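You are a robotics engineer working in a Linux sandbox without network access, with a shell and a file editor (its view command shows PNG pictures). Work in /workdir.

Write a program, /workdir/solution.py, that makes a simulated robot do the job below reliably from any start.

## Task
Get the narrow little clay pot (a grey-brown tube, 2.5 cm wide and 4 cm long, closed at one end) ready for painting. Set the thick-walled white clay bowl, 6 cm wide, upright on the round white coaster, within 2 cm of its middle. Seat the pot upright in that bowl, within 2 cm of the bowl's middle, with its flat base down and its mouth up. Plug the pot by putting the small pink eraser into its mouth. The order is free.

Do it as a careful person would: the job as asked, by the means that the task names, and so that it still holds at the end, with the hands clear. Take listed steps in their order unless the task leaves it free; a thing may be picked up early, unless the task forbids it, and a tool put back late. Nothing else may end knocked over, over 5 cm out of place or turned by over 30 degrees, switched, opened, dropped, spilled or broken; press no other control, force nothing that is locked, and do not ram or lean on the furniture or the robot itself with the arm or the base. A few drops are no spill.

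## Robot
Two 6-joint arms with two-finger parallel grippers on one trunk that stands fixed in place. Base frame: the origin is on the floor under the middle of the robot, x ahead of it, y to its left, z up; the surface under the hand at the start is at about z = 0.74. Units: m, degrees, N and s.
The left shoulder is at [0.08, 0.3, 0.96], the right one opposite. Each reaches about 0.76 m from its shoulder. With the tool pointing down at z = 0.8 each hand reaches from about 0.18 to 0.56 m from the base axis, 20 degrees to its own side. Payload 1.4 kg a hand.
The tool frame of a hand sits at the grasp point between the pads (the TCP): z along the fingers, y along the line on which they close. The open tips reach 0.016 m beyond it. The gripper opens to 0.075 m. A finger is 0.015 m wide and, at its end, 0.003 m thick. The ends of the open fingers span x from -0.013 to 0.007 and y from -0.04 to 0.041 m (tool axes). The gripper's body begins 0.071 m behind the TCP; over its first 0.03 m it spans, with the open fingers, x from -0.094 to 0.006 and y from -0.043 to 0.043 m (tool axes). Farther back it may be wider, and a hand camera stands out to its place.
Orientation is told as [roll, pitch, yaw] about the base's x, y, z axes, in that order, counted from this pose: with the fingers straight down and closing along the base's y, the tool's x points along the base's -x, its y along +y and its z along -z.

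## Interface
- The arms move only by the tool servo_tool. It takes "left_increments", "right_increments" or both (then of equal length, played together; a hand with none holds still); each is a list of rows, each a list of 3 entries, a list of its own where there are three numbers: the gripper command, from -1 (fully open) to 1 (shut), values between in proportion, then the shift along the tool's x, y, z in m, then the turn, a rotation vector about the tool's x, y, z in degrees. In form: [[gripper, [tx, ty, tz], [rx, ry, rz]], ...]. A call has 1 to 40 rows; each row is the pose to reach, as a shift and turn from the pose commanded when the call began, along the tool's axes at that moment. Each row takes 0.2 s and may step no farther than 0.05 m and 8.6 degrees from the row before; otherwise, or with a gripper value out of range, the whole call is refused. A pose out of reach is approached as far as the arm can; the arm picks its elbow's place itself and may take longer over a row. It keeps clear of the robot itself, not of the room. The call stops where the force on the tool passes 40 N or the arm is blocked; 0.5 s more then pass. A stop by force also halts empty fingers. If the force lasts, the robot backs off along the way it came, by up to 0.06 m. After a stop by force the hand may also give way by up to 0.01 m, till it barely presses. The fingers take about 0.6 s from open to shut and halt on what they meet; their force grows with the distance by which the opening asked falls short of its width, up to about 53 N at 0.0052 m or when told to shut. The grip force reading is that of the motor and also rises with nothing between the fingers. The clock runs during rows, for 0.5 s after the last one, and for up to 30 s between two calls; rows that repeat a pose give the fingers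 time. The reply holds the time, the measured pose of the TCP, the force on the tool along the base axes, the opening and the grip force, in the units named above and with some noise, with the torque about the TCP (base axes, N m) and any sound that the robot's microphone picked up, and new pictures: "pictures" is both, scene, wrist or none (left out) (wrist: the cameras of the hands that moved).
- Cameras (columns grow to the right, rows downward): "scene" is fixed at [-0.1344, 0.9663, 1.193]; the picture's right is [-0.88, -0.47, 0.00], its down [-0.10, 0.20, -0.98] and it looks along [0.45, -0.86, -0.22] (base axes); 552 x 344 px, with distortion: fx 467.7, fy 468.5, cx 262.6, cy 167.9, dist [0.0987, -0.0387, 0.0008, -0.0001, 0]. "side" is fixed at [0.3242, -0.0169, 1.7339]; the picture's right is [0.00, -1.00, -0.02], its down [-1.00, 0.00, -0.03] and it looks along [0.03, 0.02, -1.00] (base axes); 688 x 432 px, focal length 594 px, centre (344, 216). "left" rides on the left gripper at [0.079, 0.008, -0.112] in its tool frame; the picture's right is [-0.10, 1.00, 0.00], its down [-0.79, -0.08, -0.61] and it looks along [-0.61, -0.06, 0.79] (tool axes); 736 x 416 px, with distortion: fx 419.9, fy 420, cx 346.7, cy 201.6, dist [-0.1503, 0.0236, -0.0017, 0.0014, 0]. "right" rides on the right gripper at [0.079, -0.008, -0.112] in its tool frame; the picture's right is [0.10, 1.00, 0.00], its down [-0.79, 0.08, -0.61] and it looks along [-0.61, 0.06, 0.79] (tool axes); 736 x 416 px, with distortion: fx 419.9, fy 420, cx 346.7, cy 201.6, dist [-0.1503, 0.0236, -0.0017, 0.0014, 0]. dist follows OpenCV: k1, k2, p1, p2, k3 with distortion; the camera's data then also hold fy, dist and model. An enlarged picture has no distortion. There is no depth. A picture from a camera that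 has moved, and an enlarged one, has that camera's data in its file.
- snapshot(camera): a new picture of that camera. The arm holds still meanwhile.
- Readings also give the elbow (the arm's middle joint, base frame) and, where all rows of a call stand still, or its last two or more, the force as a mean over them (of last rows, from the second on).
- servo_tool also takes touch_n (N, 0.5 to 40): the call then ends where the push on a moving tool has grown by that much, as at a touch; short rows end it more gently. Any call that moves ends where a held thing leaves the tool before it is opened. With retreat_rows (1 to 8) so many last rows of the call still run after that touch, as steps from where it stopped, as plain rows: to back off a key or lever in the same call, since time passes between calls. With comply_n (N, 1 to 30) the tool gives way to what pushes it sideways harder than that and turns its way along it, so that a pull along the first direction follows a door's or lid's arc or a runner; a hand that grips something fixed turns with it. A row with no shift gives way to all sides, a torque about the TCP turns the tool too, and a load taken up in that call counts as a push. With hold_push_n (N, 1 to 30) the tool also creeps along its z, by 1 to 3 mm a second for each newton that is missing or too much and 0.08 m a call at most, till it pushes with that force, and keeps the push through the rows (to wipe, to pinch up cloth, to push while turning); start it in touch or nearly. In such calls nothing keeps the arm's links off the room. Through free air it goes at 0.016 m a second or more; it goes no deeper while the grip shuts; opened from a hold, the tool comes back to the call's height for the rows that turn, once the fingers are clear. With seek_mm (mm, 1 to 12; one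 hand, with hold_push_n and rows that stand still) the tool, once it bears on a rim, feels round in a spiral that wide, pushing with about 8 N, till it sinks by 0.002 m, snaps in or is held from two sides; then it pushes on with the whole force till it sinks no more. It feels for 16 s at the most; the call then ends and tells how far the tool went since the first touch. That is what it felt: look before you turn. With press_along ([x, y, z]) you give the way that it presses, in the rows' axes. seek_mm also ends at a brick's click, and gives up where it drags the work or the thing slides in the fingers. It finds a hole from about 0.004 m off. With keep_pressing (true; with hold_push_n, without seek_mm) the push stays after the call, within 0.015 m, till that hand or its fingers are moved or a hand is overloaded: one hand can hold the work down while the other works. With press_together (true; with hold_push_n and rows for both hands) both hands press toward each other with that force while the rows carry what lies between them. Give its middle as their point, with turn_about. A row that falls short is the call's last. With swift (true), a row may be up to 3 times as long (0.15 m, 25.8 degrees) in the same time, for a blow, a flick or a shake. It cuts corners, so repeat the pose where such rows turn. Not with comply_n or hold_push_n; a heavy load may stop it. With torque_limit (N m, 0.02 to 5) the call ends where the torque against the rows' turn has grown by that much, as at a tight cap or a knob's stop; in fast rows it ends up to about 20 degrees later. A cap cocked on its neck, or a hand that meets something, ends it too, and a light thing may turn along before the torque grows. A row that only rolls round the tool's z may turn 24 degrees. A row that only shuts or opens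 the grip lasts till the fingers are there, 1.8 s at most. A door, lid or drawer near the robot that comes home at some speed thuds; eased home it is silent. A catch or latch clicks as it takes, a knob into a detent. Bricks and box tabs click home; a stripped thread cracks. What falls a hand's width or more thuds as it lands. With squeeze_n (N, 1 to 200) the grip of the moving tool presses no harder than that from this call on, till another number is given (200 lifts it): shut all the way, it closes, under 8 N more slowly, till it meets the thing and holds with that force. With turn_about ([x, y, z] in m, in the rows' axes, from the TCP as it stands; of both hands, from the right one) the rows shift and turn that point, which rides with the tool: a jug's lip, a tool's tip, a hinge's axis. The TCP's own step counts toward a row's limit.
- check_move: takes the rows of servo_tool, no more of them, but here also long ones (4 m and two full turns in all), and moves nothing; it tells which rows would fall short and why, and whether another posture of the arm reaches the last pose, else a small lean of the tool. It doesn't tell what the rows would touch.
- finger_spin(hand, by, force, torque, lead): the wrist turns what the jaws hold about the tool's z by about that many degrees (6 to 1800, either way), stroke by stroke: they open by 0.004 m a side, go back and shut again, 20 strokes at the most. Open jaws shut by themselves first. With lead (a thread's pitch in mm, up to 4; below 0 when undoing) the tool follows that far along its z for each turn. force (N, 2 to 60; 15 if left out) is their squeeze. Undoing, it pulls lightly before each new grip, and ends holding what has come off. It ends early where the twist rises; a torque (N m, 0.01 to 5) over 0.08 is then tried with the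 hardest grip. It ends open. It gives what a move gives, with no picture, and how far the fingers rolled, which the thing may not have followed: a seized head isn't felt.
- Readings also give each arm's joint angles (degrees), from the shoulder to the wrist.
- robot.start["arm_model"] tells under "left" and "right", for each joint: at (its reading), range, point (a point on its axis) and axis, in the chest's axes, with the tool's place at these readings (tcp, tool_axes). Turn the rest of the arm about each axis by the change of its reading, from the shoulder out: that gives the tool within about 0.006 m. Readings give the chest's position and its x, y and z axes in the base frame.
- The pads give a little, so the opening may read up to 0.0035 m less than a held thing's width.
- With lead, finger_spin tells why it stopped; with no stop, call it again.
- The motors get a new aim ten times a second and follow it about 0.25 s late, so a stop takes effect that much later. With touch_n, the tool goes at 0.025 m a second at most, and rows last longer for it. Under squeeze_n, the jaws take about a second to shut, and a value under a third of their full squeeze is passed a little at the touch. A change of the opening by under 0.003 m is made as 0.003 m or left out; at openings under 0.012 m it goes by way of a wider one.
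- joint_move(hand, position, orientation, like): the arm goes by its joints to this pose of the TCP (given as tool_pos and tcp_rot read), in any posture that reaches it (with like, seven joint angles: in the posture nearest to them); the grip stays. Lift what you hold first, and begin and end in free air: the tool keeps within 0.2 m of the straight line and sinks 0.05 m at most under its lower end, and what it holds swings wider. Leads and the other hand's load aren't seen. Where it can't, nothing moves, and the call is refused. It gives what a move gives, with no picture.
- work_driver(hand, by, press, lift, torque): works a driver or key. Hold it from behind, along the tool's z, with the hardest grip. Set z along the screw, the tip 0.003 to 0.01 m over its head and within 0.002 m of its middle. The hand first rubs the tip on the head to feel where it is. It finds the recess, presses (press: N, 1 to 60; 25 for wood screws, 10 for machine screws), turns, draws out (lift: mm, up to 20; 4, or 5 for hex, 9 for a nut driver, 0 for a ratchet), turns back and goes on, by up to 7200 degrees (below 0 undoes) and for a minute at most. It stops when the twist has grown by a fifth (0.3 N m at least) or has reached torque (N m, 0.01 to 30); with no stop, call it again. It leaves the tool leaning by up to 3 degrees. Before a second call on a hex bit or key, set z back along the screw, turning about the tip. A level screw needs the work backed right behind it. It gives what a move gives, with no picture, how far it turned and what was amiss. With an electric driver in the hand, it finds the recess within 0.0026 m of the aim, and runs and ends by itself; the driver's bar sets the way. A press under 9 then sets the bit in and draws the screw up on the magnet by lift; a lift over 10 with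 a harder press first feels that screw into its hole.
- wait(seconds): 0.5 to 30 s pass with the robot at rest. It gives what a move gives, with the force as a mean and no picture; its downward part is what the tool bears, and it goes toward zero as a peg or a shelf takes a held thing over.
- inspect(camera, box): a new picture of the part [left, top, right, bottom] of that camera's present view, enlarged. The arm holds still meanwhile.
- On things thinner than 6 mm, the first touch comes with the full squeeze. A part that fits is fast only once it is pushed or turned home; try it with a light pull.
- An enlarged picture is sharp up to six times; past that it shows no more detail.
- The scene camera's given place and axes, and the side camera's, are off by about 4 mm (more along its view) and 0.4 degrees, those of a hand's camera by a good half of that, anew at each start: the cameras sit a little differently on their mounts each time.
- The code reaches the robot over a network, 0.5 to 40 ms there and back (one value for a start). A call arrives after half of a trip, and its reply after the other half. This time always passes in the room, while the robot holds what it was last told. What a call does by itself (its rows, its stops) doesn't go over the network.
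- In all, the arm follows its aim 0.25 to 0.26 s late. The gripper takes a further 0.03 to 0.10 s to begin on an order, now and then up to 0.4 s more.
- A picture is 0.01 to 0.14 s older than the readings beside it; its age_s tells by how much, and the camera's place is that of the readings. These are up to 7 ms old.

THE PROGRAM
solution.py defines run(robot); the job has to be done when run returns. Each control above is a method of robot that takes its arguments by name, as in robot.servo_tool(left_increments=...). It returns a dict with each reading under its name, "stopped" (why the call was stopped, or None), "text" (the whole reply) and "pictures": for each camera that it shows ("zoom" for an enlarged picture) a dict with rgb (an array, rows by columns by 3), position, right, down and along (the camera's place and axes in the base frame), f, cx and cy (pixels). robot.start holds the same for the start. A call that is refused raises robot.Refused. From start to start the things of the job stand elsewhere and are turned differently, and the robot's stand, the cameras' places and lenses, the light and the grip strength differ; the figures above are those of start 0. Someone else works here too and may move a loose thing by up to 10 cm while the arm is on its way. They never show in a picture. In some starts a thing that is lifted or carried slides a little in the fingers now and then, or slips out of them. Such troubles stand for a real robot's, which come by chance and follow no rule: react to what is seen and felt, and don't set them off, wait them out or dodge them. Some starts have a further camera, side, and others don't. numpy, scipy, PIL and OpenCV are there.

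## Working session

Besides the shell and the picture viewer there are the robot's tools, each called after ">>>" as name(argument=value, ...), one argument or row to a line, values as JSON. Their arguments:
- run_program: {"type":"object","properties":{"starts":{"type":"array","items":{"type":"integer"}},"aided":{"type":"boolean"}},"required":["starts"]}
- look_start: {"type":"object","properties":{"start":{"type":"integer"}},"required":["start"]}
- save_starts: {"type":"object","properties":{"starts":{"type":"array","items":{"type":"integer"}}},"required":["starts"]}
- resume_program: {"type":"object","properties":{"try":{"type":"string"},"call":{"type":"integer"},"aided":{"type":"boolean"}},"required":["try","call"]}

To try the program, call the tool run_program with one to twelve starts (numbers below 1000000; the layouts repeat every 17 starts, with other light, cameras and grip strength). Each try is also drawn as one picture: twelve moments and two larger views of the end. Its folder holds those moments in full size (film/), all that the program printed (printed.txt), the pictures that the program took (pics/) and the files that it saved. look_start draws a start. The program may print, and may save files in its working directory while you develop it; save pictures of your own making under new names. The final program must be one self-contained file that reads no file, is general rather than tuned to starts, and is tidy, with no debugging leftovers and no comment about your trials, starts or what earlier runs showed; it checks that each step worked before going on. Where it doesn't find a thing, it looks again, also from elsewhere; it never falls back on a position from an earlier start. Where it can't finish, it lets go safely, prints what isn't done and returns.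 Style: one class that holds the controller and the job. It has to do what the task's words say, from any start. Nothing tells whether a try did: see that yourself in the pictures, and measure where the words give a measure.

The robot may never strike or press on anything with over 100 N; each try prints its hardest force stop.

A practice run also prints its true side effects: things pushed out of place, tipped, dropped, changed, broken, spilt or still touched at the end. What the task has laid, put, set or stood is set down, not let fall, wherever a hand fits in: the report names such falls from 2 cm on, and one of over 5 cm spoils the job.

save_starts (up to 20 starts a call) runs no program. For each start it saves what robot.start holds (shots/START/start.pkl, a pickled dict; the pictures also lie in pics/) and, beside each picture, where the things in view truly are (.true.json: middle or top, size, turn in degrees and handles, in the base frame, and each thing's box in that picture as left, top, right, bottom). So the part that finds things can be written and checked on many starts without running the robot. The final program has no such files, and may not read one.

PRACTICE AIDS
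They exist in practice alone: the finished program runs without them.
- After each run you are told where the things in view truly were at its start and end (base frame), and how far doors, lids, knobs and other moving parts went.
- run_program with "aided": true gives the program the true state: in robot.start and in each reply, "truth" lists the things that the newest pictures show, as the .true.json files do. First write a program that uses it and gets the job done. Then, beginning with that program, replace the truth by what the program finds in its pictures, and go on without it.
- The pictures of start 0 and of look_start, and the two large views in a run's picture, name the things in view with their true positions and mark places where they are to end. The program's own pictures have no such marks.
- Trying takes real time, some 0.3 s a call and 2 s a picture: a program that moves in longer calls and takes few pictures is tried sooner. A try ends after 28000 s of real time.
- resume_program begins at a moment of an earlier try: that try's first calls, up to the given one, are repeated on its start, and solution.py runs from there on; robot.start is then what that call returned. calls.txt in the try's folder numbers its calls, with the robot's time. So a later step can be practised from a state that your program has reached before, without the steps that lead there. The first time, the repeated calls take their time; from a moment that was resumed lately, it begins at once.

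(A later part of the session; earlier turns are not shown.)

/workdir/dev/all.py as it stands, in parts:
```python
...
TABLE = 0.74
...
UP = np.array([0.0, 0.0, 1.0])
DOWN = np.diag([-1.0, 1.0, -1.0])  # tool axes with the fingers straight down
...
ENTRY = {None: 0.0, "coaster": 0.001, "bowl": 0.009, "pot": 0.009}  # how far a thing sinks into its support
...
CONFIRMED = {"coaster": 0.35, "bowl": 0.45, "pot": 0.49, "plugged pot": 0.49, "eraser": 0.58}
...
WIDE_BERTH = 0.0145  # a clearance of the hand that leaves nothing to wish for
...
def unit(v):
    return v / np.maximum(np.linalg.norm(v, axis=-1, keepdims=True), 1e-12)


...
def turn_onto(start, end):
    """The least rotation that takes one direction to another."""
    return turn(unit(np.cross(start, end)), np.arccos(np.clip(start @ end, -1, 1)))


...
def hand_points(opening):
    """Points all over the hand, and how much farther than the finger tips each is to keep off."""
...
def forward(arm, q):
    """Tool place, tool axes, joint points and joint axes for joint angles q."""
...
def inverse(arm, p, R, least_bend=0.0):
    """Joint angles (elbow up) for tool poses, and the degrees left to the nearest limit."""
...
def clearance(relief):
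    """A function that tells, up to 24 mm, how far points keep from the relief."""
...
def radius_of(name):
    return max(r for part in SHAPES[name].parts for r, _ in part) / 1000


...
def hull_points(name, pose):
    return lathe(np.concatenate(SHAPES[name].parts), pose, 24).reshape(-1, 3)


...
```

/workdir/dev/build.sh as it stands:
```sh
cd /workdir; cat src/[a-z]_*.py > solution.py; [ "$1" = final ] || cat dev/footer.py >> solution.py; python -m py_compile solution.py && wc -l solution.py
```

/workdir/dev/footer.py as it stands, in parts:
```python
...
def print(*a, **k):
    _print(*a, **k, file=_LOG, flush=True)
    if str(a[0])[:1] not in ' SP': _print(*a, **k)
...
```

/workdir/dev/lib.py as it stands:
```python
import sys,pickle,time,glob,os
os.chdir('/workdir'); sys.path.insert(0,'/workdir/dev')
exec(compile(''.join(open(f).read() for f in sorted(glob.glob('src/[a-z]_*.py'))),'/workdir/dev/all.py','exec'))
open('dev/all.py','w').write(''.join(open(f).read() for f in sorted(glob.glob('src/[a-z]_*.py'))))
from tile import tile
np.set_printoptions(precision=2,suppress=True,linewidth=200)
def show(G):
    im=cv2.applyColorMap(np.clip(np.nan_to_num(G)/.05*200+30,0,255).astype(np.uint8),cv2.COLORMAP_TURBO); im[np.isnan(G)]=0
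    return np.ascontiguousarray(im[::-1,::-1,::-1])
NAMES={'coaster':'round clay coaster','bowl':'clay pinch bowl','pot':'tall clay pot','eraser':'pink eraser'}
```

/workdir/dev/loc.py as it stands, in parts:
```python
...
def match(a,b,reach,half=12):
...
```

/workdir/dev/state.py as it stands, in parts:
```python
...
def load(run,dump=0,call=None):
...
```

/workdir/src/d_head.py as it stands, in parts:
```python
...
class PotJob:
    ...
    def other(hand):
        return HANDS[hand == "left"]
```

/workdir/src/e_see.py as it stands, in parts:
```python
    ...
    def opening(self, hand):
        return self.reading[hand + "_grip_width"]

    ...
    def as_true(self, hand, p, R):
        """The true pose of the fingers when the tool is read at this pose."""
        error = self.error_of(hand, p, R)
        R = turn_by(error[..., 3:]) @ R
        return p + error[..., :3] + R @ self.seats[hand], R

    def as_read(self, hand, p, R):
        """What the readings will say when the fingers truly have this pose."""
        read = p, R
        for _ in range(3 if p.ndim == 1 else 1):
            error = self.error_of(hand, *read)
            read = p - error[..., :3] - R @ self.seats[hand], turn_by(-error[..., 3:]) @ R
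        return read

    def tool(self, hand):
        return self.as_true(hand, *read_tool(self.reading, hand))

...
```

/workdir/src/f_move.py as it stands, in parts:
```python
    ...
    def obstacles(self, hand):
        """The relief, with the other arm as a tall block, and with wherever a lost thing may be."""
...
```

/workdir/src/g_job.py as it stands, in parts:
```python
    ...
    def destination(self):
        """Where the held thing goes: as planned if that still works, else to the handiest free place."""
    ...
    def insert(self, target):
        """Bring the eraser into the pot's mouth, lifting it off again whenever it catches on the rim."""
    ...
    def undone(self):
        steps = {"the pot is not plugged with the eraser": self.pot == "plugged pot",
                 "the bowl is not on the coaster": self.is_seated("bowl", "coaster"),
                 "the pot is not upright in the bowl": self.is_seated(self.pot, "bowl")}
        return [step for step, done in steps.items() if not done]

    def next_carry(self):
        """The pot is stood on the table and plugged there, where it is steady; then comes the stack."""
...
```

```bash
cd /workdir && grep -B14 -A3 "slipped" runs/031_start2/log.txt | cut -c1-200; echo ------; grep -v "fit#\|find " runs/031_start3/log.txt | cut -c1-230 | sed -n 1,125p
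```

```text
    fit#28 bowl share 0.66 n 111 moved [ 0.1  0.  -0.1] turned 0.4 tilt 0.4 base [517.6 119.   -0.1]
  glide l to [514.3 114.9  20.2] by [  0.2   0.4 -19.1] miss [ 0.1 -0.   0.6] 0.3 F [-0.8  0.   1.9] w 73.1  
  settle l by [  0.2   0.4 -19.1] miss [ 0.1 -0.   0.6] 0.3 calls 1
   look l [-0.6 -0.7 -0. ] 0.1 
    fit#29 bowl share 0.65 n 107 moved [ 0.4  0.6 -0.1] turned 0.5 tilt 0.5 base [518.  119.6  -0.1]
  fingers l 0.0 -> 58.1 force 18.5 
  glide l to [513.6 113.1  41.3] by [ 0.  0. 20.] miss [-1.8  0.9 -3.6] 0.4 F [-0.3 -0.3 -2.4] w 58.1  
 PICKED
Trouble: forced bowl
  glide l to [511.9 114.1  67.7] by [ 0.  0. 30.] miss [-1.4  0.8 -2.8] 0.4 F [-0.3  0.1 -2.8] w 58.1  
Trouble: forced bowl
  glide l to [510.5 114.8  94.9] by [ 0.  0. 30.] miss [-0.5  0.9 -2.1] 0.4 F [ 0.   1.3 -2.7] w 58.1  
Trouble: forced bowl
  glide l to [510.1 115.7 122.8] by [ 0.  0. 30.] miss [ 2.5 -0.1  2.5] 0.5 F [-1.9  1.4  0.9] w 34.7 stopped in row 5 (left hand): the held thing left the tool; the commanded pose is now the measured
Trouble: the bowl slipped from the fingers
   find bowl True | 0.57-0.04 n748 [509 124 749] t1 | 0.32-0.15 n723 [477 278 756] t0 | 0.29-0.16 n761 [506 281 756] t0
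   find coaster True | 0.56-0.04 n924 [546  -7 743] t0 | 0.23-0.20 n706 [501 120 743] t0 | 0.23-0.20 n816 [507 123 743] t1
   find plugged pot True | 0.61-0.10 n772 [583 224 764] t1 | 0.40-0.22 n665 [524 285 752] t90 | 0.40-0.25 n812 [464 271 751] t90
------
SURVEY {'bowl': array([482.8, 135.7, 750. ]), 'coaster': array([498.4, -77. , 744. ]), 'pot': (array([ 537.6, -121.7,  752.4]), array([0.6, 0.8, 0. ])), 'eraser': array([603.7,  83.9, 752. ])} seats {'left': array([-0.8,  2.7,  0.
PLAN pot right lean 100 z [0.12, 0.16, -0.98] -> (array([551. , -21. , 752.4]), array([-0.5,  0.9,  0. ])) v -0.03 t 25
  glide l to [330. 340. 240.] by [-183.2   70.7  -24.2] miss [-0.5 -3.5  3.4] 0.6 F [ 3.8 -0.7  1. ] w 74.8  
  fingers r 40.6 -> 40.7 force 0.1 
  glide r to [ 540.7 -117.3   70.2] by [  39.5  169.4 -184.1] miss [ 1.1 -1.8 -2.1] 0.3 F [-8.7 -3.4  0.5] w 40.7  
   look r [ 1.1 -6.1 -0.3] 0.4 {'bowl': ([0.488, 0.14, 0.751], 1), 'coaster': ([0.508, -0.071, 0.744], 0), 'pot': ([0.547, -0.115, 0.752], 88), 'eraser': ([0.609, 0.091, 0.753], 0)}
  settle r by [-2.4  7.9  2.7] miss [-0.2 -4.4 -4.5] 0.7 calls 1
   look r [-0.3 -0.2 -0.7] 0.1 
  glide r to [ 540.6 -117.3   43.5] by [  0.6   4.6 -21.8] miss [ 1.6 -1.5  2.3] 0.4 F [-2.6 -2.6 -0.1] w 40.7  
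  settle r by [  0.6   4.6 -21.8] miss [ 1.6 -1.5  2.3] 0.4 calls 1
   look r [ 0.1 -0.1  0.3] 0.0 
  glide r to [ 540.5 -117.4   25.5] by [ -1.8   1.5 -20.6] miss [ 0.1 -2.  -0.4] 0.4 F [4.  0.9 0.6] w 40.7  
  settle r by [ -1.8   1.5 -20.6] miss [ 0.3 -0.6 -1. ] 0.3 calls 3
   look r [ 0.1 -0.2  0.2] 0.0 {'coaster': ([0.508, -0.071, 0.744], 1)}
  fingers r 0.0 -> 24.8 force 16.3 
  glide r to [ 540.6 -118.2   44.5] by [ 0.  0. 20.] miss [0.4 0.3 0.1] 0.1 F [ 7.4  2.4 -1.2] w 24.8  
 PICKED
   look r [-0.2  0.1 -0.2] 0.0 {'coaster': ([0.508, -0.071, 0.744], 0), 'pot': ([0.547, -0.114, 0.771], 88)}
  dest None [561.  -38.3 752.4] score 0.35 z [0.07, 0.22, -0.97] free 21.1
  glide r to [ 540.9 -117.8   74.4] by [ 0.  0. 30.] miss [-2.7 -0.8 -1.7] 0.5 F [ 1.6 -1.6 -2.4] w 24.8  
  glide r to [546.9 -16.5  74.4] by [  8.8 102.2   1.7] miss [-1.3 -1.  -0.8] 0.4 F [-7.3 -6.6 -1.3] w 24.8  
  glide r to [546.9 -16.5  46.2] by [  1.3   1.  -27.4] miss [0.3 1.  0.9] 0.2 F [2.2 0.7 1.3] w 24.8  
  outlook (array([367.1, 149.3, 902.6]), array([ 0.5, -0.4, -0.8]))
  glide l to [367.1 149.3 162.6] by [  38.6 -187.8  -80.9] miss [ 0.9  4.2 -2.2] 0.5 F [0.4 1.2 1.3] w 74.8  
   look r [-1.1 -2.8 -0.5] 0.3 l [-0.8  1.2  0.8] 0.6 {'pot': ([0.558, -0.015, 0.774], 89)}
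  glide r to [547.2 -17.5  28.4] by [  1.2   0.8 -17.8] miss [-2.1 -1.5  0.1] 0.7 F [-4.2 -2.4  1.3] w 24.8  
  settle r by [  1.2   0.8 -17.8] miss [0.3 0.5 0.3] 0.1 calls 2
   look r [-0.  -0.  -0.5] 0.0 l [-0.3  0.  -0.1] 0.0 {'pot': ([0.559, -0.014, 0.756], 89)}
  sink 0.1 [-0.7 -0.1  0.1]
  fingers r 40.6 -> 40.7 force 0.1 
  glide r to [547.3 -17.7  74.1] by [ 0.  0. 45.] miss [ 0.8 -0.5  9.9] 0.7 F [-8.8 -6.  -1.7] w 40.7  
   look l [-0.4  0.1 -0.2] 0.1 r [-1.6 -0.2 -0.3] 0.1 {'pot': ([0.556, -0.016, 0.752], 89)}
 SEAT used [0. 0. 0.] base [  76.  -175.9   11.8] lean [-29.1  49.4] true tilt 89 bowl yaw -179.0
PLAN pot left lean -55 z [0.28, -0.48, -0.83] -> (array([637. , 259. , 752.4]), array([-0.5, -0.9,  0. ])) v 0.47 t 113
  glide r to [ 330. -340.  240.] by [-216.5 -321.6  156.3] miss [-1.1 -0.   2.9] 0.4 F [ 0.8 -0.8 -0.5] w 40.7  
  fingers l 40.6 -> 40.7 force 0.1 
  glide l to [539.9  -8.1  67.6] by [ 173.8 -163.8  -92.7] miss [3.1 1.2 3. ] 0.6 F [-0.4  0.6  0.3] w 40.7  
   look l [ 0.5  0.2 -2.1] 0.4 
  glide l to [539.6  -8.3  40.8] by [ -4.   -1.6 -27.7] miss [1.1 1.3 0. ] 0.2 F [ 3.3 -2.   1.4] w 40.7  
  settle l by [ -4.   -1.6 -27.7] miss [1.1 1.3 0. ] 0.2 calls 1
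   look l [-0.3 -0.1 -0.6] 0.1 
  glide l to [539.4  -7.9  22.8] by [ -1.   -0.8 -17.4] miss [0.1 0.9 2.1] 0.2 F [ 4.5 -1.2  0.5] w 40.7  
  settle l by [ -1.   -0.8 -17.4] miss [0.4 0.6 2.1] 0.8 calls 2
   look l [ 0.2  0.4 -0.4] 0.1 
  fingers l 0.0 -> 24.5 force 16.4 
  glide l to [540.7  -7.   45.9] by [ 0.  0. 20.] miss [ 0.6 -0.5 -2.5] 0.2 F [ 0.2  0.5 -3.1] w 24.5  
 PICKED
   look l [-0.2 -0.1  0. ] 0.0 {'pot': ([0.557, -0.016, 0.769], 89)}
  dest None [647.  276.3 752.4] score 0.93 z [0.42, 0.45, -0.79] free 22.8
  glide l to [541.2  -7.6  73.5] by [ 0.  0. 30.] miss [ 2.1 -0.7  2.2] 0.3 F [-0.1 -0.7  0.7] w 10.5 stopped in row 3 (left hand): the held thing left the tool; the commanded pose is now the measured one FALSE
Trouble: the pot slipped from the fingers
  fingers l 25.5 -> 26.0 force 0.0 
  glide l to [543.1  -8.8 121.1] by [ 0.  0. 45.] miss [ 1.  -0.7 -0.6] 0.2 F [-0.1  0.3 -1.8] w 26.0  
   plug top None
SURVEY {'bowl': array([482.7, 135.9, 750. ]), 'coaster': array([498. , -77. , 743.9]), 'pot': array([553.4, -18.9, 760.4]), 'eraser': array([603.6,  84. , 752. ])} seats {'left': array([-0.7,  2.6, -0. ]), 'right': array([-1.7,  0
PLAN eraser left lean 35 z [0.55, 0.2, -0.81] -> seat v 0.69 t 190
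  glide r to [ 330. -340.  240.] by [-187.9  -64.6  -16.7] miss [-1.6  0.5  0.8] 0.3 F [ 4.1 -0.2  1.4] w 74.8  
  fingers l 32.0 -> 33.0 force 0.0 
  glide l to [597.9  81.9  70.7] by [  77.9 -195.5 -197.4] miss [-1.8 -1.7  1.3] 0.5 F [-6.   5.   0.1] w 33.0  
   look l [-0.7 -0.  -0.2] 0.4 {'pot': ([0.561, -0.012, 0.761], 0)}
  glide l to [597.9  81.9  43.7] by [  2.5   1.8 -28.1] miss [ 1.5 -0.7  2.6] 0.5 F [-5.9  2.6  1.2] w 33.0  
  settle l by [  2.5   1.8 -28.1] miss [ 1.5 -0.7  2.6] 0.5 calls 1
   look l [-0.4 -1.  -0. ] 0.1 
  glide l to [598.1  82.1  25.9] by [ -0.9   1.8 -20.5] miss [-0.4 -1.5  1.9] 0.4 F [ 0.2 -0.7  1.3] w 33.0  
  settle l by [ -0.9   1.8 -20.5] miss [-0.   0.1  0. ] 0.4 calls 2
   look l [-0.2 -0.4 -0.3] 0.1 
  fingers l 0.0 -> 15.0 force 16.7 
  glide l to [599.   84.4  46. ] by [ 0.  0. 20.] miss [-0.7  1.4 -0.1] 0.2 F [-1.   1.  -0.9] w 14.8  
 PICKED
   look l [-0.1 -0.1  0.1] 0.0 {'bowl': ([0.494, 0.139, 0.751], 1), 'pot': ([0.561, -0.013, 0.761], 0), 'eraser': ([0.609, 0.094, 0.772], 1)}
  dest pot [553.5 -18.8 771.4] score 1.01 z [0.48, -0.29, -0.83] free 11.8
  glide l to [598.2  85.7  65.9] by [ 0.  0. 20.] miss [-0.6  1.5 -3.1] 0.1 F [ 0.3 -0.7 -2. ] w 14.8  
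  glide l to [546.6 -14.4  90.2] by [ -50.9 -101.6   27.4] miss [ 0.   2.3 -5.7] 1.0 F [ 5.4 -3.1 -1.9] w 14.7  
  outlook (array([ 479.6, -218. ,  929.4]), array([ 0.2,  0.5, -0.8]))
  glide r to [ 479.6 -218.   189.4] by [152.1 121.5 -51.2] miss [ 0.7 -0.5 -2.7] 0.6 F [1.5 0.1 0.4] w 74.8  
   look l [ 0.6  0.8 -1. ] 0.1 r [3.  1.5 0.6] 0.6 {'eraser': ([0.558, -0.007, 0.81], 2)}
  settle l by [ 3.8 -6.6  4.8] miss [-0.   0.6 -2. ] 0.7 calls 6
   look l [-0.2 -0.6  0.2] 0.2 r [ 0.2 -0.1 -0. ] 0.0 {'eraser': ([0.561, -0.014, 0.813], 3)}
  glide l to [551.1 -17.2  70.2] by [  0.3   1.  -16.4] miss [-0.8 -0.7  2. ] 0.2 F [ 2.3 -0.7  1.8] w 14.7  
  settle l by [  0.3   1.  -16.4] miss [-0.7 -0.7 -0.6] 0.5 calls 6
   look l [-0.2 -0.3  0.3] 0.1 r [ 0.  -0.1  0. ] 0.1 {'eraser': ([0.561, -0.014, 0.796], 3)}
  sink 1.4 [-0.9 -0.2  6.9] [0.2 0.1 3.1] [ 1.4 -1.   2.8] [ 1.4 -0.5  1.4]
  fingers l 32.0 -> 31.6 force 0.0 
  glide l to [551.1 -18.9 103.8] by [ 0.  0. 45.] miss [-0.2  0.9 -3.4] 0.3 F [ 0.8 -0.5 -1.7] w 31.6  
   look l [-0.2 -0.  -0.2] 0.0 r [ 0.  -0.1 -0. ] 0.0 {'eraser': ([0.561, -0.013, 0.776], 1)}
   plug top 46.5
 PUT
PLAN bowl left lean 30 z [-0.17, -0.46, -0.87] -> seat v 1.10 t 292
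  glide r to [ 330. -340.  240.] by [-153.7 -123.8   53.1] miss [ 0.4 -0.4 -1.8] 0.8 F [3.8 0.8 2.2] w 74.8  
  fingers l 73.2 -> 72.9 force 0.0 
  glide l to [484.5 140.8  65.4] by [-65.7 158.5 -34.2] miss [-0.8 -1.5  0.6] 0.5 F [ 4.7 -1.8 -1.4] w 72.9  
   look l [ 0.3 -1.   0.1] 0.2 
  glide l to [489.6 140.4  38.1] by [  5.5   2.1 -28. ] miss [-1.2  0.4  1.9] 0.5 F [-8.   0.7  1.1] w 72.9  
  settle l by [  5.5   2.1 -28. ] miss [-1.2  0.4  1.9] 0.5 calls 1
   look l [0.4 0.7 0.3] 0.3 
  glide l to [490.6 140.7  20.2] by [  1.8  -0.8 -20.1] miss [-3.  -0.5 -0.4] 0.5 F [-3.3  0.2  2.5] w 72.8  
  settle l by [  1.8  -0.8 -20.1] miss [ 1. -1.  1.] 0.5 calls 3
   look l [ 0.1  0.3 -0.3] 0.1 
  fingers l 0.0 -> 56.8 force 16.8 
  glide l to [492.3 140.1  41.6] by [ 0.  0. 20.] miss [-0.1  0.4 -2.5] 0.5 F [ 4.1 -2.  -4.3] w 56.8  
 PICKED
   look l [0.2 0.2 0.2] 0.0 {'bowl': ([0.494, 0.139, 0.769], 0)}
  dest coaster [497.9 -77.  746.9] score 1.10 z [0.33, -0.4, -0.85] free 4.2
  glide l to [492.4 140.6  79.3] by [ 0.  0. 40.] miss [-0.5  0.5 -1.2] 0.3 F [ 0.5 -1.2 -2.4] w 56.8  
  glide l to [494.7 -72.5  79.3] by [   2.8 -213.7    1.2] miss [-0.9  0.5  0. ] 0.5 F [-2.7  3.2  0.1] w 56.8  
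  glide l to [494.7 -72.5  50.5] by [  0.9  -0.5 -28.8] miss [-1.5  1.5 -0.7] 0.7 F [-1.9  1.6  1.1] w 56.8  
  outlook (array([ 382.1, -255.1,  896.9]), array([ 0.3,  0.5, -0.8]))
  glide r to [ 382.1 -255.1  156.9] by [ 52.9  85.8 -81.2] miss [-1.7 -1.4 -2.2] 0.5 F [ 0.7 -1.2  2.5] w 74.8  
   look l [-0.2  0.1 -0.3] 0.1 r [ 0.8 -0.1 -0.7] 0.3 {'bowl': ([0.506, -0.07, 0.779], 1)}
  glide l to [493.9 -72.   31.7] by [  1.   -1.2 -17.6] miss [-2.4  2.  -4.3] 0.7 F [-7.1  5.2  2.2] w 56.8  
  settle l by [  1.   -1.2 -17.6] miss [-0.8  0.6 -2.2] 0.2 calls 2
   look l [-0.2  0.2 -0.6] 0.0 r [ 0.   0.  -0.2] 0.0 {'bowl': ([0.506, -0.071, 0.759], 2)}
  sink 0.0 [-0.5  0.2  0. ]
  fingers l 73.2 -> 72.8 force 0.1 
  glide l to [493.1 -71.4  72.6] by [ 0.  0. 45.] miss [ 1.4 -1.1 -0.2] 0.2 F [ 0.2  0.3 -2.1] w 72.8  
   look l [-0.1 -0.1  0.1] 0.0 r [-0.   0.1 -0.1] 0.0 {'bowl': ([0.507, -0.071, 0.757], 0)}
 PUT
PLAN plugged pot right lean 30 z [0.42, 0.25, -0.87] -> seat v 1.21 t 354
  glide l to [330. 340. 240.] by [-164.4  412.6  167.5] miss [ 1.2  1.4 -1.9] 0.4 F [-2.5  0.2 -1.1] w 72.8  
  fingers r 40.6 -> 41.7 force 0.1 
  glide r to [548.1 -22.2  80.9] by [169.5 234.7 -71.4] miss [-1.7  1.7  0. ] 0.4 F [-7.2 -4.8  0.6] w 41.7  
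   look r [ 1.  -0.4  1.1] 0.2 
  glide r to [547.5 -22.9  54.2] by [  0.2  -1.9 -27.8] miss [-2.9  1.  -0.7] 0.6 F [-0.4 -0.3  2.3] w 41.7  
  settle r by [  0.2  -1.9 -27.8] miss [-1.8  1.   1.3] 0.6 calls 2
   look r [ 0.1 -0.1  0.1] 0.0 
```

```bash
cd /workdir && cat > dev/paper.py <<'E'
# wrist pictures before and after each pick of the eraser, and the next one
import sys,glob,pickle,cv2,numpy as np,os
rows=[]
for d in sorted(sum([glob.glob('/workdir/runs/%s'%a) for a in sys.argv[2:]],[])):
    C=pickle.load(open(d+'/cmd.pkl','rb'))
    snaps=[i for i,c in enumerate(C) if c[0]=='snapshot']
    files=sorted(f for f in os.listdir(d+'/pics') if f.endswith(('left.png','right.png')) and not f.startswith('000'))
    assert len(files)==len(snaps),(len(files),len(snaps))
    for i,c in enumerate(C):
        if c[0]=='servo_tool' and 'squeeze_n' in c[1]:
            h='left' if 'left_increments' in c[1] else 'right'
            if 0.012<c[2][h+'_grip_width']<0.018:
                k=np.searchsorted(snaps,i)
                ims=[cv2.resize(cv2.imread(d+'/pics/'+f),None,fx=.5,fy=.5,interpolation=cv2.INTER_AREA) for f in files[k-1:k+3]]
                if len(ims)<4: continue
                im=np.hstack([cv2.resize(x,(368,208)) for x in ims]); cv2.putText(im,d.split('/')[-1],(4,200),0,.6,(0,255,255),2); rows.append(im); break
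cv2.imwrite(sys.argv[1],np.vstack(rows))
E
python dev/paper.py view/paper.png 031_start3 029_start46 029_start47 029_start44 029_start45
```

```text
(no output)
```

View /workdir/view/paper.png

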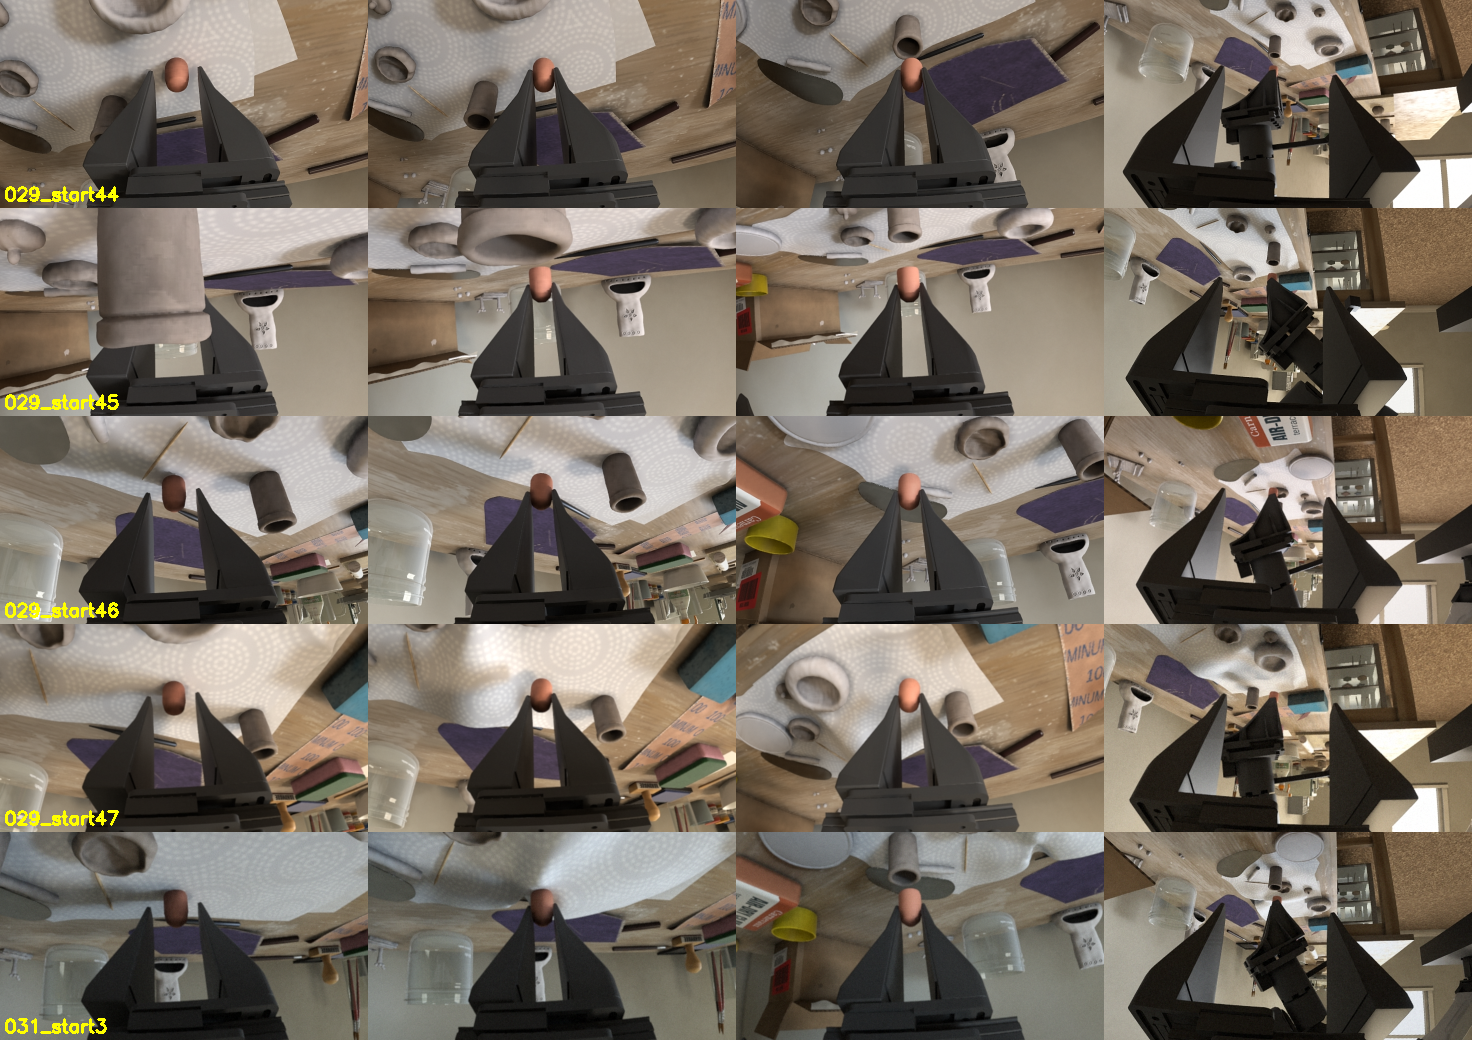

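```bash
cd /workdir && cat > dev/heights.py <<'E'
import sys,glob,re,numpy as np,collections
H=collections.defaultdict(list)
for d in sorted(sum([glob.glob('/workdir/runs/%s*'%a) for a in sys.argv[1:]],[])):
    try: L=open(d+'/log.txt').read().split('\n')
    except Exception: continue
    z0=None; last=None
    for l in L:
        if l.startswith('PLAN'): w=l.replace('plugged pot','ppot').split(); name,h=w[1],w[2][0]; z0=None; seat='seat' in l
        m=re.match(r'  glide (\w) to \[([^\]]*)\] by \[([^\]]*)\]',l)
        if m:
            to,by=np.array(m[2].split(),float),np.array(m[3].split(),float)
            if z0 is not None and m[1]==h: legs.append((to[2]-z0,np.linalg.norm(by[:2]),by[2]))
            last=to
        if l.startswith(' PICKED'): z0=last[2]-20; legs=[]
        if z0 is not None and ('slipped' in l or l.startswith(('  sink',))):
            if 'slipped' in l: print(d[-11:],name,'SLIP',np.round(legs).tolist())
            elif legs: H[name+('' if seat else '>spot')].append(max(x[0] for x in legs))
            z0=None
        elif 'slipped' in l: print(d[-11:],name,'SLIP at lift')
for k,v in H.items(): print(k,len(v),np.sort(np.int32(v)))
E
python dev/heights.py 02 030
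```

```text
020_start11 bowl SLIP [[64.0, 0.0, 50.0], [64.0, 297.0, 6.0]]
020_start11 bowl SLIP [[68.0, 0.0, 50.0]]
/020_start6 bowl SLIP at lift
022_start12 bowl SLIP at lift
/022_start3 pot SLIP [[47.0, 0.0, 30.0]]
023_start18 bowl SLIP [[28.0, 0.0, 10.0], [29.0, 154.0, 3.0]]
023_start18 bowl SLIP [[28.0, 0.0, 10.0], [28.0, 81.0, 2.0]]
023_start18 bowl SLIP [[29.0, 0.0, 10.0], [29.0, 92.0, 2.0]]
023_start18 bowl SLIP at lift
025_start34 bowl SLIP [[30.0, 0.0, 10.0], [30.0, 130.0, 1.0]]
026_start33 pot SLIP [[49.0, 0.0, 30.0]]
026_start33 bowl SLIP at lift
027_start12 bowl SLIP at lift
028_start40 bowl SLIP [[59.0, 0.0, 40.0]]
029_start49 bowl SLIP [[63.0, 0.0, 50.0]]
029_start52 bowl SLIP [[29.0, 0.0, 10.0], [29.0, 152.0, 3.0]]
/030_start5 bowl SLIP at lift
pot>spot 73 [ 21  28  32  32  33  33  34  34  34  37  37  37  38  38  39  39  40  43
  43  44  46  46  47  47  47  48  48  48  48  48  48  48  48  48  48  48
  48  49  49  49  49  49  49  49  50  50  50  50  50  50  50  50  51  51
  51  51  51  51  51  51  54  55  56  57  57  58  58  59  60  87  90 104
 129]
eraser>spot 13 [27 28 28 28 29 29 31 31 36 36 36 38 40]
eraser 73 [ 22  24  29  30  59  61  61  61  61  62  62  62  62  62  62  62  62  62
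  62  62  62  62  62  62  62  62  62  63  63  63  63  63  63  63  63  63
  63  63  63  63  63  63  63  63  63  63  63  63  63  63  63  63  63  63
  63  63  63  64  64  64  64  64  64  64  64  64  74  91  92  94  94  96
 109]
bowl 67 [ 22  22  28  29  29  29  29  29  29  29  29  29  29  29  29  29  29  29
  29  29  29  29  30  30  30  30  30  30  30  30  30  30  30  30  30  31
  32  34  34  34  37  37  38  39  47  55  55  56  57  57  57  59  60  60
  61  64  65  66  67  67  67  67  68  68  68  69 127]
ppot 254 [ 28  29  29  29  29  29  29  29  29  29  29  29  29  29  30  30  30  30
  30  30  30  30  30  30  30  30  30  30  30  30  30  30  30  30  30  30
  30  30  30  30  30  30  30  30  30  30  30  30  30  30  30  30  30  31
  31  31  31  31  31  31  31  31  31  31  31  31  31  31  31  31  31  31
  31  31  31  31  31  31  31  31  31  31  31  31  31  31  31  31  31  31
  31  31  31  31  31  31  31  31  31  31  31  31  31  31  31  32  32  32
  32  32  32  32  32  32  32  32  32  32  32  32  32  32  32  32  32  32
  32  32  32  32  32  32  32  32  32  32  32  32  32  32  32  32  32  32
  32  33  33  33  33  33  33  33  33  33  33  33  33  33  33  33  33  33
  33  33  33  33  33  33  33  33  33  33  33  33  33  34  34  34  34  34
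  34  34  34  34  34  35  41  41  46  46  46  46  46  46  47  47  47  47
  47  47  47  47  47  47  47  47  47  47  47  47  47  47  48  48  48  48
  48  48  48  48  48  48  48  48  48  48  48  48  48  48  48  48  48  48
  48  48  48  49  49  49  49  49  49  49  50  50  50  50  51  52  56  77
  78 107]
bowl>spot 6 [25 29 30 35 36 45]
ppot>spot 7 [24 25 25 26 38 47 48]
```

```bash
cd /workdir && tail -n 32 runs/031_start2/log.txt | cut -c1-200; python - <<'E'
import pickle
C=pickle.load(open('/workdir/runs/031_start2/cmd.pkl','rb'))
for i,c in enumerate(C):
    if c[2].get('stopped'):
        print(i,c[2]['text'][:900]); print('--'); print(C[i+1][2]['text'][:300])
print([ (i,c[2]['sound']) for i,c in enumerate(C) if c[2].get('sound')], list(C[-1][2]))
E
```

```text
  glide l to [506.5 128.5  65.2] by [ -14.  -145.2 -192.8] miss [-0.7  1.4 -0.1] 0.3 F [-0.5  0.2  1.1] w 75.1  
   look l [0.1 0.7 1. ] 0.3 {'bowl': ([0.508, 0.117, 0.751], 0)}
    fit#30 bowl share 0.70 n 118 moved [-1.  -0.9 -0.1] turned 0.3 tilt 0.3 base [508.9 123.5  -0.1]
  glide l to [505.5 127.6  38.2] by [ -0.5  -3.  -27.9] miss [-0.2  1.6  0. ] 0.3 F [ 0.6 -0.5  1.2] w 75.1  
  settle l by [ -0.5  -3.  -27.9] miss [-0.2  1.6  0. ] 0.3 calls 1
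   look l [ 0.   0.3 -0. ] 0.1 
    fit#31 bowl share 0.69 n 112 moved [-0.  -0.3 -0.2] turned 0.4 tilt 0.4 base [508.8 123.3  -0.2]
  glide l to [505.5 127.3  20.2] by [  0.2  -2.2 -18. ] miss [-0.7  1.3 -0.6] 0.2 F [0.  0.7 2.3] w 75.1  
  settle l by [  0.2  -2.2 -18. ] miss [ 0.9 -0.2  0.9] 0.4 calls 2
   look l [-0.1  0.2 -0.3] 0.1 
    fit#32 bowl share 0.71 n 107 moved [ 0.3 -0.3 -0.2] turned 0.4 tilt 0.4 base [509.1 123.   -0.2]
  fingers l 0.0 -> 56.1 force 19.0 
  glide l to [506.1 128.5  41. ] by [ 0.  0. 20.] miss [-2.1  1.3 -2.8] 0.4 F [ 1.1  0.1 -2.9] w 56.1  
 PICKED
Trouble: forced bowl
  glide l to [504.  129.7  68.2] by [ 0.  0. 30.] miss [-1.4  0.5 -0.8] 0.0 F [ 0.5  0.5 -3. ] w 56.1  
Trouble: forced bowl
  glide l to [502.6 130.3  97.4] by [ 0.  0. 30.] miss [-0.6  0.5 -1.5] 0.1 F [-0.6  0.4 -3.1] w 56.1  
Trouble: forced bowl
  glide l to [502.  130.8 125.8] by [ 0.  0. 30.] miss [-0.4  0.6 -2. ] 0.4 F [ 0.9 -0.4 -2.5] w 56.1  
Trouble: forced bowl
Trouble: forced bowl
Trouble: forced bowl
  glide l to [505.2 127.7  46. ] by [  3.6  -3.6 -77.9] miss [ 0.1  1.4 -0.6] 0.6 F [ 0.7 -0.1  2.4] w 56.1  
  glide l to [505.2 127.7  33. ] by [ -0.1  -1.4 -12.4] miss [-0.9  0.3 -1. ] 0.6 F [ 2.2 -0.3  2.2] w 56.1  
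  settle l by [ -0.1  -1.4 -12.4] miss [-0.9  0.3 -1. ] 0.6 calls 1
  sink 0.0 [-2.7  1.6  5. ] [-0.3  0.6  0.6] [0.1 0.2 0. ]
  fingers l 73.2 -> 72.8 force 0.1 
  glide l to [506.5 127.8  67.2] by [ 0.  0. 45.] miss [0.8 0.1 0.8] 0.1 F [-1.4  0.7 -3. ] w 72.8  
  glide l to [330. 340. 240.] by [-177.3  212.1  172. ] miss [ 0.2 -0.2  0.5] 0.5 F [ 0.7  0.3 -1.6] w 72.8  
Not done: the bowl is not on the coaster; the pot is not upright in the bowl
time 601 cpu 138 mem 357
144 clock: 207.8
left_tool_pos: [0.5141, 0.1039, 0.8688]
left_tcp_rot: [-4.1, -29.8, 54.3]
left_wrist_force: [-1.9, 1.4, 0.9]
left_wrist_torque: [0.01, -0.01, 0.0]
left_grip_width: 0.0347
left_gripper_force: 0.1
left_joint angles: [28.3, 47.2, 0.0, 63.7, 60.3, 118.8, 79.2]
left_elbow: [0.2481, 0.199, 1.1389]
right_tool_pos: [0.3272, -0.3419, 0.9781]
right_tcp_rot: [0.4, 2.4, 1.0]
right_wrist_force: [0.5, -0.1, 0.3]
right_wrist_torque: [-0.01, 0.03, 0.0]
right_grip_width: 0.0751
right_gripper_force: 0.1
right_joint angles: [-7.6, 11.4, 0.0, 93.0, 78.1, 89.9, -8.5]
right_elbow: [0.1309, -0.3088, 1.2191]
left joints allow a turn about the tool's z of: [200.0, -30.0]
chest position: [0.0001, 0.0001, 0.9599]
chest axes: [[1.0, 0.0, 0.0], [0.0, 1.0, 0.0], [0.0, 0.0, 1.0]]
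stopped in row 5 (left hand): the held thing left the tool; the commanded pose is now the measured one
--
clock: 210.8
left_tool_pos: [0.4357, 0.2818, 0.9939]
left_tcp_rot: [-0.6, -10.2, 3.0]
left_wrist_force: [7.9, -1.3, 2.6]
left_wrist_torque: [0.05, 0.01, 0.08]
left_grip_width: 0.0
left_gripper_force: 16.5
left_joint angles: [2.3, 23.9, 0.0, 71.5, 74.4, 90.4, 5.2]
left_elbow: [0.1868, 0.2949, 1.2008]
[] ['stopped', 'text', 'clock', 'left_tool_pos', 'left_tcp_rot', 'left_wrist_force', 'left_wrist_torque', 'left_grip_width', 'left_gripper_force', 'left_joint angles', 'left_elbow', 'right_tool_pos', 'right_tcp_rot', 'right_wrist_force', 'right_wrist_torque', 'right_grip_width', 'right_gripper_force', 'right_joint angles', 'right_elbow', "left joints allow a turn about the tool's z of", 'chest position', 'chest axes']
```

```bash
cd /workdir && cat dev/replay.py dev/state.py dev/tplan.py; ls runs/029_start49/pics | head -8; cat runs/029_start49/pics/000_left.json | head -c 600
```

```text
import sys,json; sys.path.insert(0,'/workdir/dev')
from lib import *
def tours(run):
    """lists of (hand, picture, reading) for each tour of a run"""
    C=pickle.load(open(f'runs/{run}/cmd.pkl','rb')); P=[f for f in sorted(glob.glob(f'runs/{run}/pics/*.png'),key=lambda f:int(os.path.basename(f).split('_')[0])) if '/000_' not in f]
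    S=[];reading=None;last=None
    for n,a,r in C:
        if 'left_tool_pos' in r: reading=r; last=n
        if n in('snapshot','inspect'): S.append((n,a['camera'],reading,last))
    assert len(S)==len(P),(len(S),len(P))
    T=[(h,f,r) for (n,h,r,last),f in zip(S,P) if n=='snapshot' and last=='servo_tool']
    return [T[k:k+18] for k in range(0,len(T),18)]
def pic(f):
    d=json.load(open(f[:-4]+'.json')); d['rgb']=cv2.imread(f)[...,::-1].copy(); return d
def job(run):
    s=int(run.split('start')[1]); return PotJob(Record(start=pickle.load(open('/workdir/shots/%d/start.pkl'%(s if s<37 else 0),'rb'))))
def play(J,T):
    V=[]
    for h,f,r in T: J.reading=r; V.append(J.new_view(pic(f),h))
    J.locate(V,SURVEY_PASSES); return V
if __name__=='__main__':
    for run in sys.argv[1:]:
        for T in tours(run)[:3 if '12' in run[3:] else 1]:
            J=job(run); V=play(J,T); J.tour=lambda s:V; TOUR_SHIFTS[1:]=[]; t0=time.time()
            try: J.survey()
            except RuntimeError as e: print(e)
            print(run,{k:(np.int32(middle(k,v)*1e3).tolist(),int(degrees_between(v.axis,UP))) for k,v in J.things.items()},len(J.spots),'%.0f s'%(time.time()-t0),flush=True)
from lib import *
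def load(run,dump=0,call=None):
    start=pickle.load(open('/workdir/shots/%d/start.pkl'%(int(run.split('start')[1]) if int(run.split('start')[1])<37 else 0),'rb'))
    J=PotJob(Record(start=start)); S=pickle.load(open(f'/workdir/runs/{run}/state{dump}.pkl','rb')); arms=J.arms
    J.__dict__.update(S)
    for h in HANDS: J.arms[h]=Record(**{**vars(arms[h]),**vars(S['arms'][h])})
    if call:
        C=pickle.load(open(f'/workdir/runs/{run}/cmd.pkl','rb'))
        J.reading=[c[2] for c in C[:call] if 'left_tool_pos' in c[2]][-1]
    return J
from lib import *
def load(run):
    J=PotJob(Record(start=pickle.load(open(f'runs/{run}/log.pkl','rb'))[0][1])); J.__dict__.update(pickle.load(open(f'runs/{run}/job.pkl','rb'))); return J
def desc(R):
    return 'z%s x%s'%(R[:,2],R[:,0])
for run in sys.argv[1:] or ['005_start3','005_start11','005_start14','005_start15','005_start4','005_start10']:
    J=load(run); print(run,{k:(middle(k,v),v.axis) if k=='pot' else v.p for k,v in J.things.items()})
    for k in range(8):
        t0=time.time(); pl=J.next_carry()
        if pl is None: print('   end',time.time()-t0); break
        lean=np.degrees(np.arctan2(-pl.grip.axis[0],-pl.grip.axis[2]))
        print('  ',pl.name,pl.hand,'lean %.0f'%lean,'grip',pl.grip.p*1e3,desc(pl.R),'->',middle(pl.name,pl.place),pl.place.axis,pl.final,'v %.2f t %.1f'%(pl.value,time.time()-t0))
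        J.things[pl.name]=pl.place
000_left.json
000_left.png
000_right.json
000_right.png
000_scene.json
000_scene.png
000_side.json
000_side.png
{"position": [0.3173, 0.3101, 0.9991], "right": [0.1029, 0.9947, 0.0055], "down": [0.7889, -0.085, 0.6086], "along": [0.6058, -0.0584, -0.7934], "f": 419.9, "cx": 346.7, "cy": 201.6, "fy": 420.0, "dist": [-0.1503, 0.0236, -0.0017, 0.0014, 0], "model": "radial", "age_s": 0.04}
```

```bash
cd /workdir && cat dev/lib.py; cat > dev/carry.py <<'E'
import sys; sys.path.insert(0,'/workdir/dev')
from lib import *
from state import load
def place(J,h,p,R,w):
    q,Q=J.as_read(h,p,R); J.reading=dict(J.reading); J.reading[h+'_tool_pos']=q; J.reading[h+'_tcp_rot']=Rotation.from_matrix(Q@DOWN.T).as_euler('xyz',degrees=True); J.reading[h+'_grip_width']=w
def carries(run):
    J=load(run)
    for k,v in dict(needed=dict(CONFIRMED),failed_grasps=[]).items(): J.__dict__.setdefault(k,v)
    for k in range(9):
        if not J.undone(): break
        pl=J.next_carry(); n,h=pl.name,pl.hand; pose=J.things.pop(n); J.last_seen[n]=pose
        o=J.other(h); place(J,o,np.array([.33,.34 if o=='left' else -.34,.98]),DOWN,.075)
        R=turn_onto(pl.R@pl.grip.axis,pose.axis)@pl.R; p=pose.p-R@pl.grip.p
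        place(J,h,p+.02*UP,R,2*radius_of(n)); J.held=Record(name=n,hand=h,width=0,plan=pl,tries=0,grip=pl.grip)
        way=J.destination()
        yield J,n,h,pose,way
        J.held=None
        if way.support=='pot': J.things['plugged pot']=J.things.pop('pot'); J.pot='plugged pot'
        else: J.things[n]=way.place
if __name__=='__main__':
  for d in sorted(sum([glob.glob('/workdir/runs/%s*'%a) for a in sys.argv[1:]],[])):
    run=d.split('/')[-1]
    for J,n,h,pose,way in carries(run):
        if n not in ('bowl','pot'): continue
        p,R=way.p+(ENTRY[way.support]+.022)*UP,way.R
        clear=clearance(J.obstacles(h)); pts,mg=hand_points(J.opening(h)); ld=hull_points(n,J.held.grip); start,axes=J.tool(h)
        side=unit(np.cross(UP,p-start)); side*=np.sign(side[0]); out=[]
        for sw in (0,-.06,-.04,-.02,.02,.04,.06,.09):
            for hh in np.arange(min(start[2],p[2]),1,.005):
                first,last=(np.r_[x[:2],max(x[2],hh)] for x in (start,p)); arm=J.arms[h]
                q=J.way(h,J.as_read(h,first,axes),J.as_read(h,last,R)); P,Q=forward(arm,q)[:2]; P=P+sw*side*np.sin(np.linspace(0,np.pi,25))[:,None]**.7
                room=inverse(arm,P,Q)[1].min(); P,Q=J.as_true(h,P,Q)
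                g1=(clear(P[:,None]+pts@np.swapaxes(Q,1,2))-mg).min(); L=P[:,None]+ld@np.swapaxes(Q,1,2); g2=clear(L).min()
                if g1>WIDE_BERTH and g2>.0095: break
                why='h' if g1<=WIDE_BERTH else 'l'
            out.append('%3.0f%s%s'%((L[...,2].min(1).max()-TABLE)*1e3,why if hh>min(start[2],p[2]) else ' ',' ' if room>1 else '!'))
        print(run[-7:],'%-5s'%n,h[0],np.int32(pose.p[:2]*1e3),np.int32(way.place.p[:2]*1e3),'pot',np.int32(J.things[J.pot].p[:2]*1e3) if J.pot in J.things else '',*out,flush=True)
E
sh dev/build.sh final; cd dev && time python carry.py 029
```

```text
import sys,pickle,time,glob,os
os.chdir('/workdir'); sys.path.insert(0,'/workdir/dev')
exec(compile(''.join(open(f).read() for f in sorted(glob.glob('src/[a-z]_*.py'))),'/workdir/dev/all.py','exec'))
open('dev/all.py','w').write(''.join(open(f).read() for f in sorted(glob.glob('src/[a-z]_*.py'))))
from tile import tile
np.set_printoptions(precision=2,suppress=True,linewidth=200)
def show(G):
    im=cv2.applyColorMap(np.clip(np.nan_to_num(G)/.05*200+30,0,255).astype(np.uint8),cv2.COLORMAP_TURBO); im[np.isnan(G)]=0
    return np.ascontiguousarray(im[::-1,::-1,::-1])
NAMES={'coaster':'round clay coaster','bowl':'clay pinch bowl','pot':'tall clay pot','eraser':'pink eraser'}
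1932 solution.py
start43 pot   r [ 554 -178] [535 -20] pot   45l   46l   45l   45l   45l!  45l!  45l!  45l!
start43 bowl  l [624  55] [ 547 -107] pot [535 -20]  50h   60h   60h   60h   28h   28h!  28h!  45h!
start44 pot   l [400 -68] [505 163] pot   45l   46l   46l   45l   45l   45l   45l   45l!
start44 bowl  l [413 224] [389   0] pot [505 163]  30    30    30    30    30    35h   60h   60h 
start45 pot   l [569 -77] [577 161] pot   45l   45l   45l   45l   45l   45l   45l   45l!
start45 bowl  l [680 258] [552 -18] pot [577 161]  40h   65h   60h   60h   29h   30h   45h   55h!
start46 pot   l [472 -15] [537 223] pot   45l   40l   40l   45l   45l   45l   55l!  60l!
start46 bowl  l [449 236] [441  62] pot [537 223]  29l   29l   29l   29l   29l   29l   50l   60l!
start47 pot   l [ 455 -121] [539 215] pot   46l   46l   41h   41l   46l   46l   41h!  31l!
start47 bowl  l [467 109] [493 -18] pot [539 215]  29l   29    29    29    29l   29h   29h   29  
start48 pot   l [550  -7] [637  -8] pot   45l   50l   50l   45l   45l   40l   40l   41l 
start48 bowl  l [640 321] [558  53] pot [637  -8]  30    30    30    30    30    30 !  30 !  30 !
start49 pot   r [ 540 -182] [535   9] pot   29l   24l   24l   29l   29l!  24h!  24l!  39l!
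start49 pot   l [535   9] [552  39] pot   22 !  22    22    22    22 !  22 !  22 !  45l!
start49 pot   l [552  39] [535  29] pot   21    21    21    21    21    21    22 !  22 !
start49 bowl  l [607  87] [ 507 -138] pot [535  29]  55h   60h   60h   60h   29h   29 !  29 !  29 !
start50 pot   l [ 515 -114] [543 111] pot   35l   35l   35l   35l   40l   40l!  40l!  35l!
start50 bowl  l [512 169] [541 -22] pot [543 111]  65h   45h   60h   65h   65h!  60h!  60h!  55l!
start51 pot   r [ 461 -124] [579  73] pot   30l   30l   30l   30l   30l   30l!  30l!  40l!
start51 bowl  l [473 107] [499 -21] pot [579  73]  29l   29l   29l   29l   29l   55h   60h   60h!
start52 pot   l [460 -10] [567 213] pot   40l   40l   40l   40l   30l   30l   35l   35l!
start52 bowl  l [481 243] [496  93] pot [567 213]  29    29    29    29    29    55l   60h   60h!
start53 pot   l [ 509 -110] [587 229] pot   55l   50l   50l   50l   55l   55l   55l   40l!
start53 bowl  r [516 121] [545  -6] pot [587 229]  30h   30h   30h   30h   30h   30h!  30l!  30 !
start55 pot   r [ 404 -225] [ 537 -150] pot   40l   40l   40l   40l   50l   50l   55l   55l 
start55 bowl  r [413  50] [ 443 -121] pot [ 537 -150]  29    29    29    29    29    29    29    29  
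real	3m5.968s
user	2m58.828s
sys	0m1.894s
```

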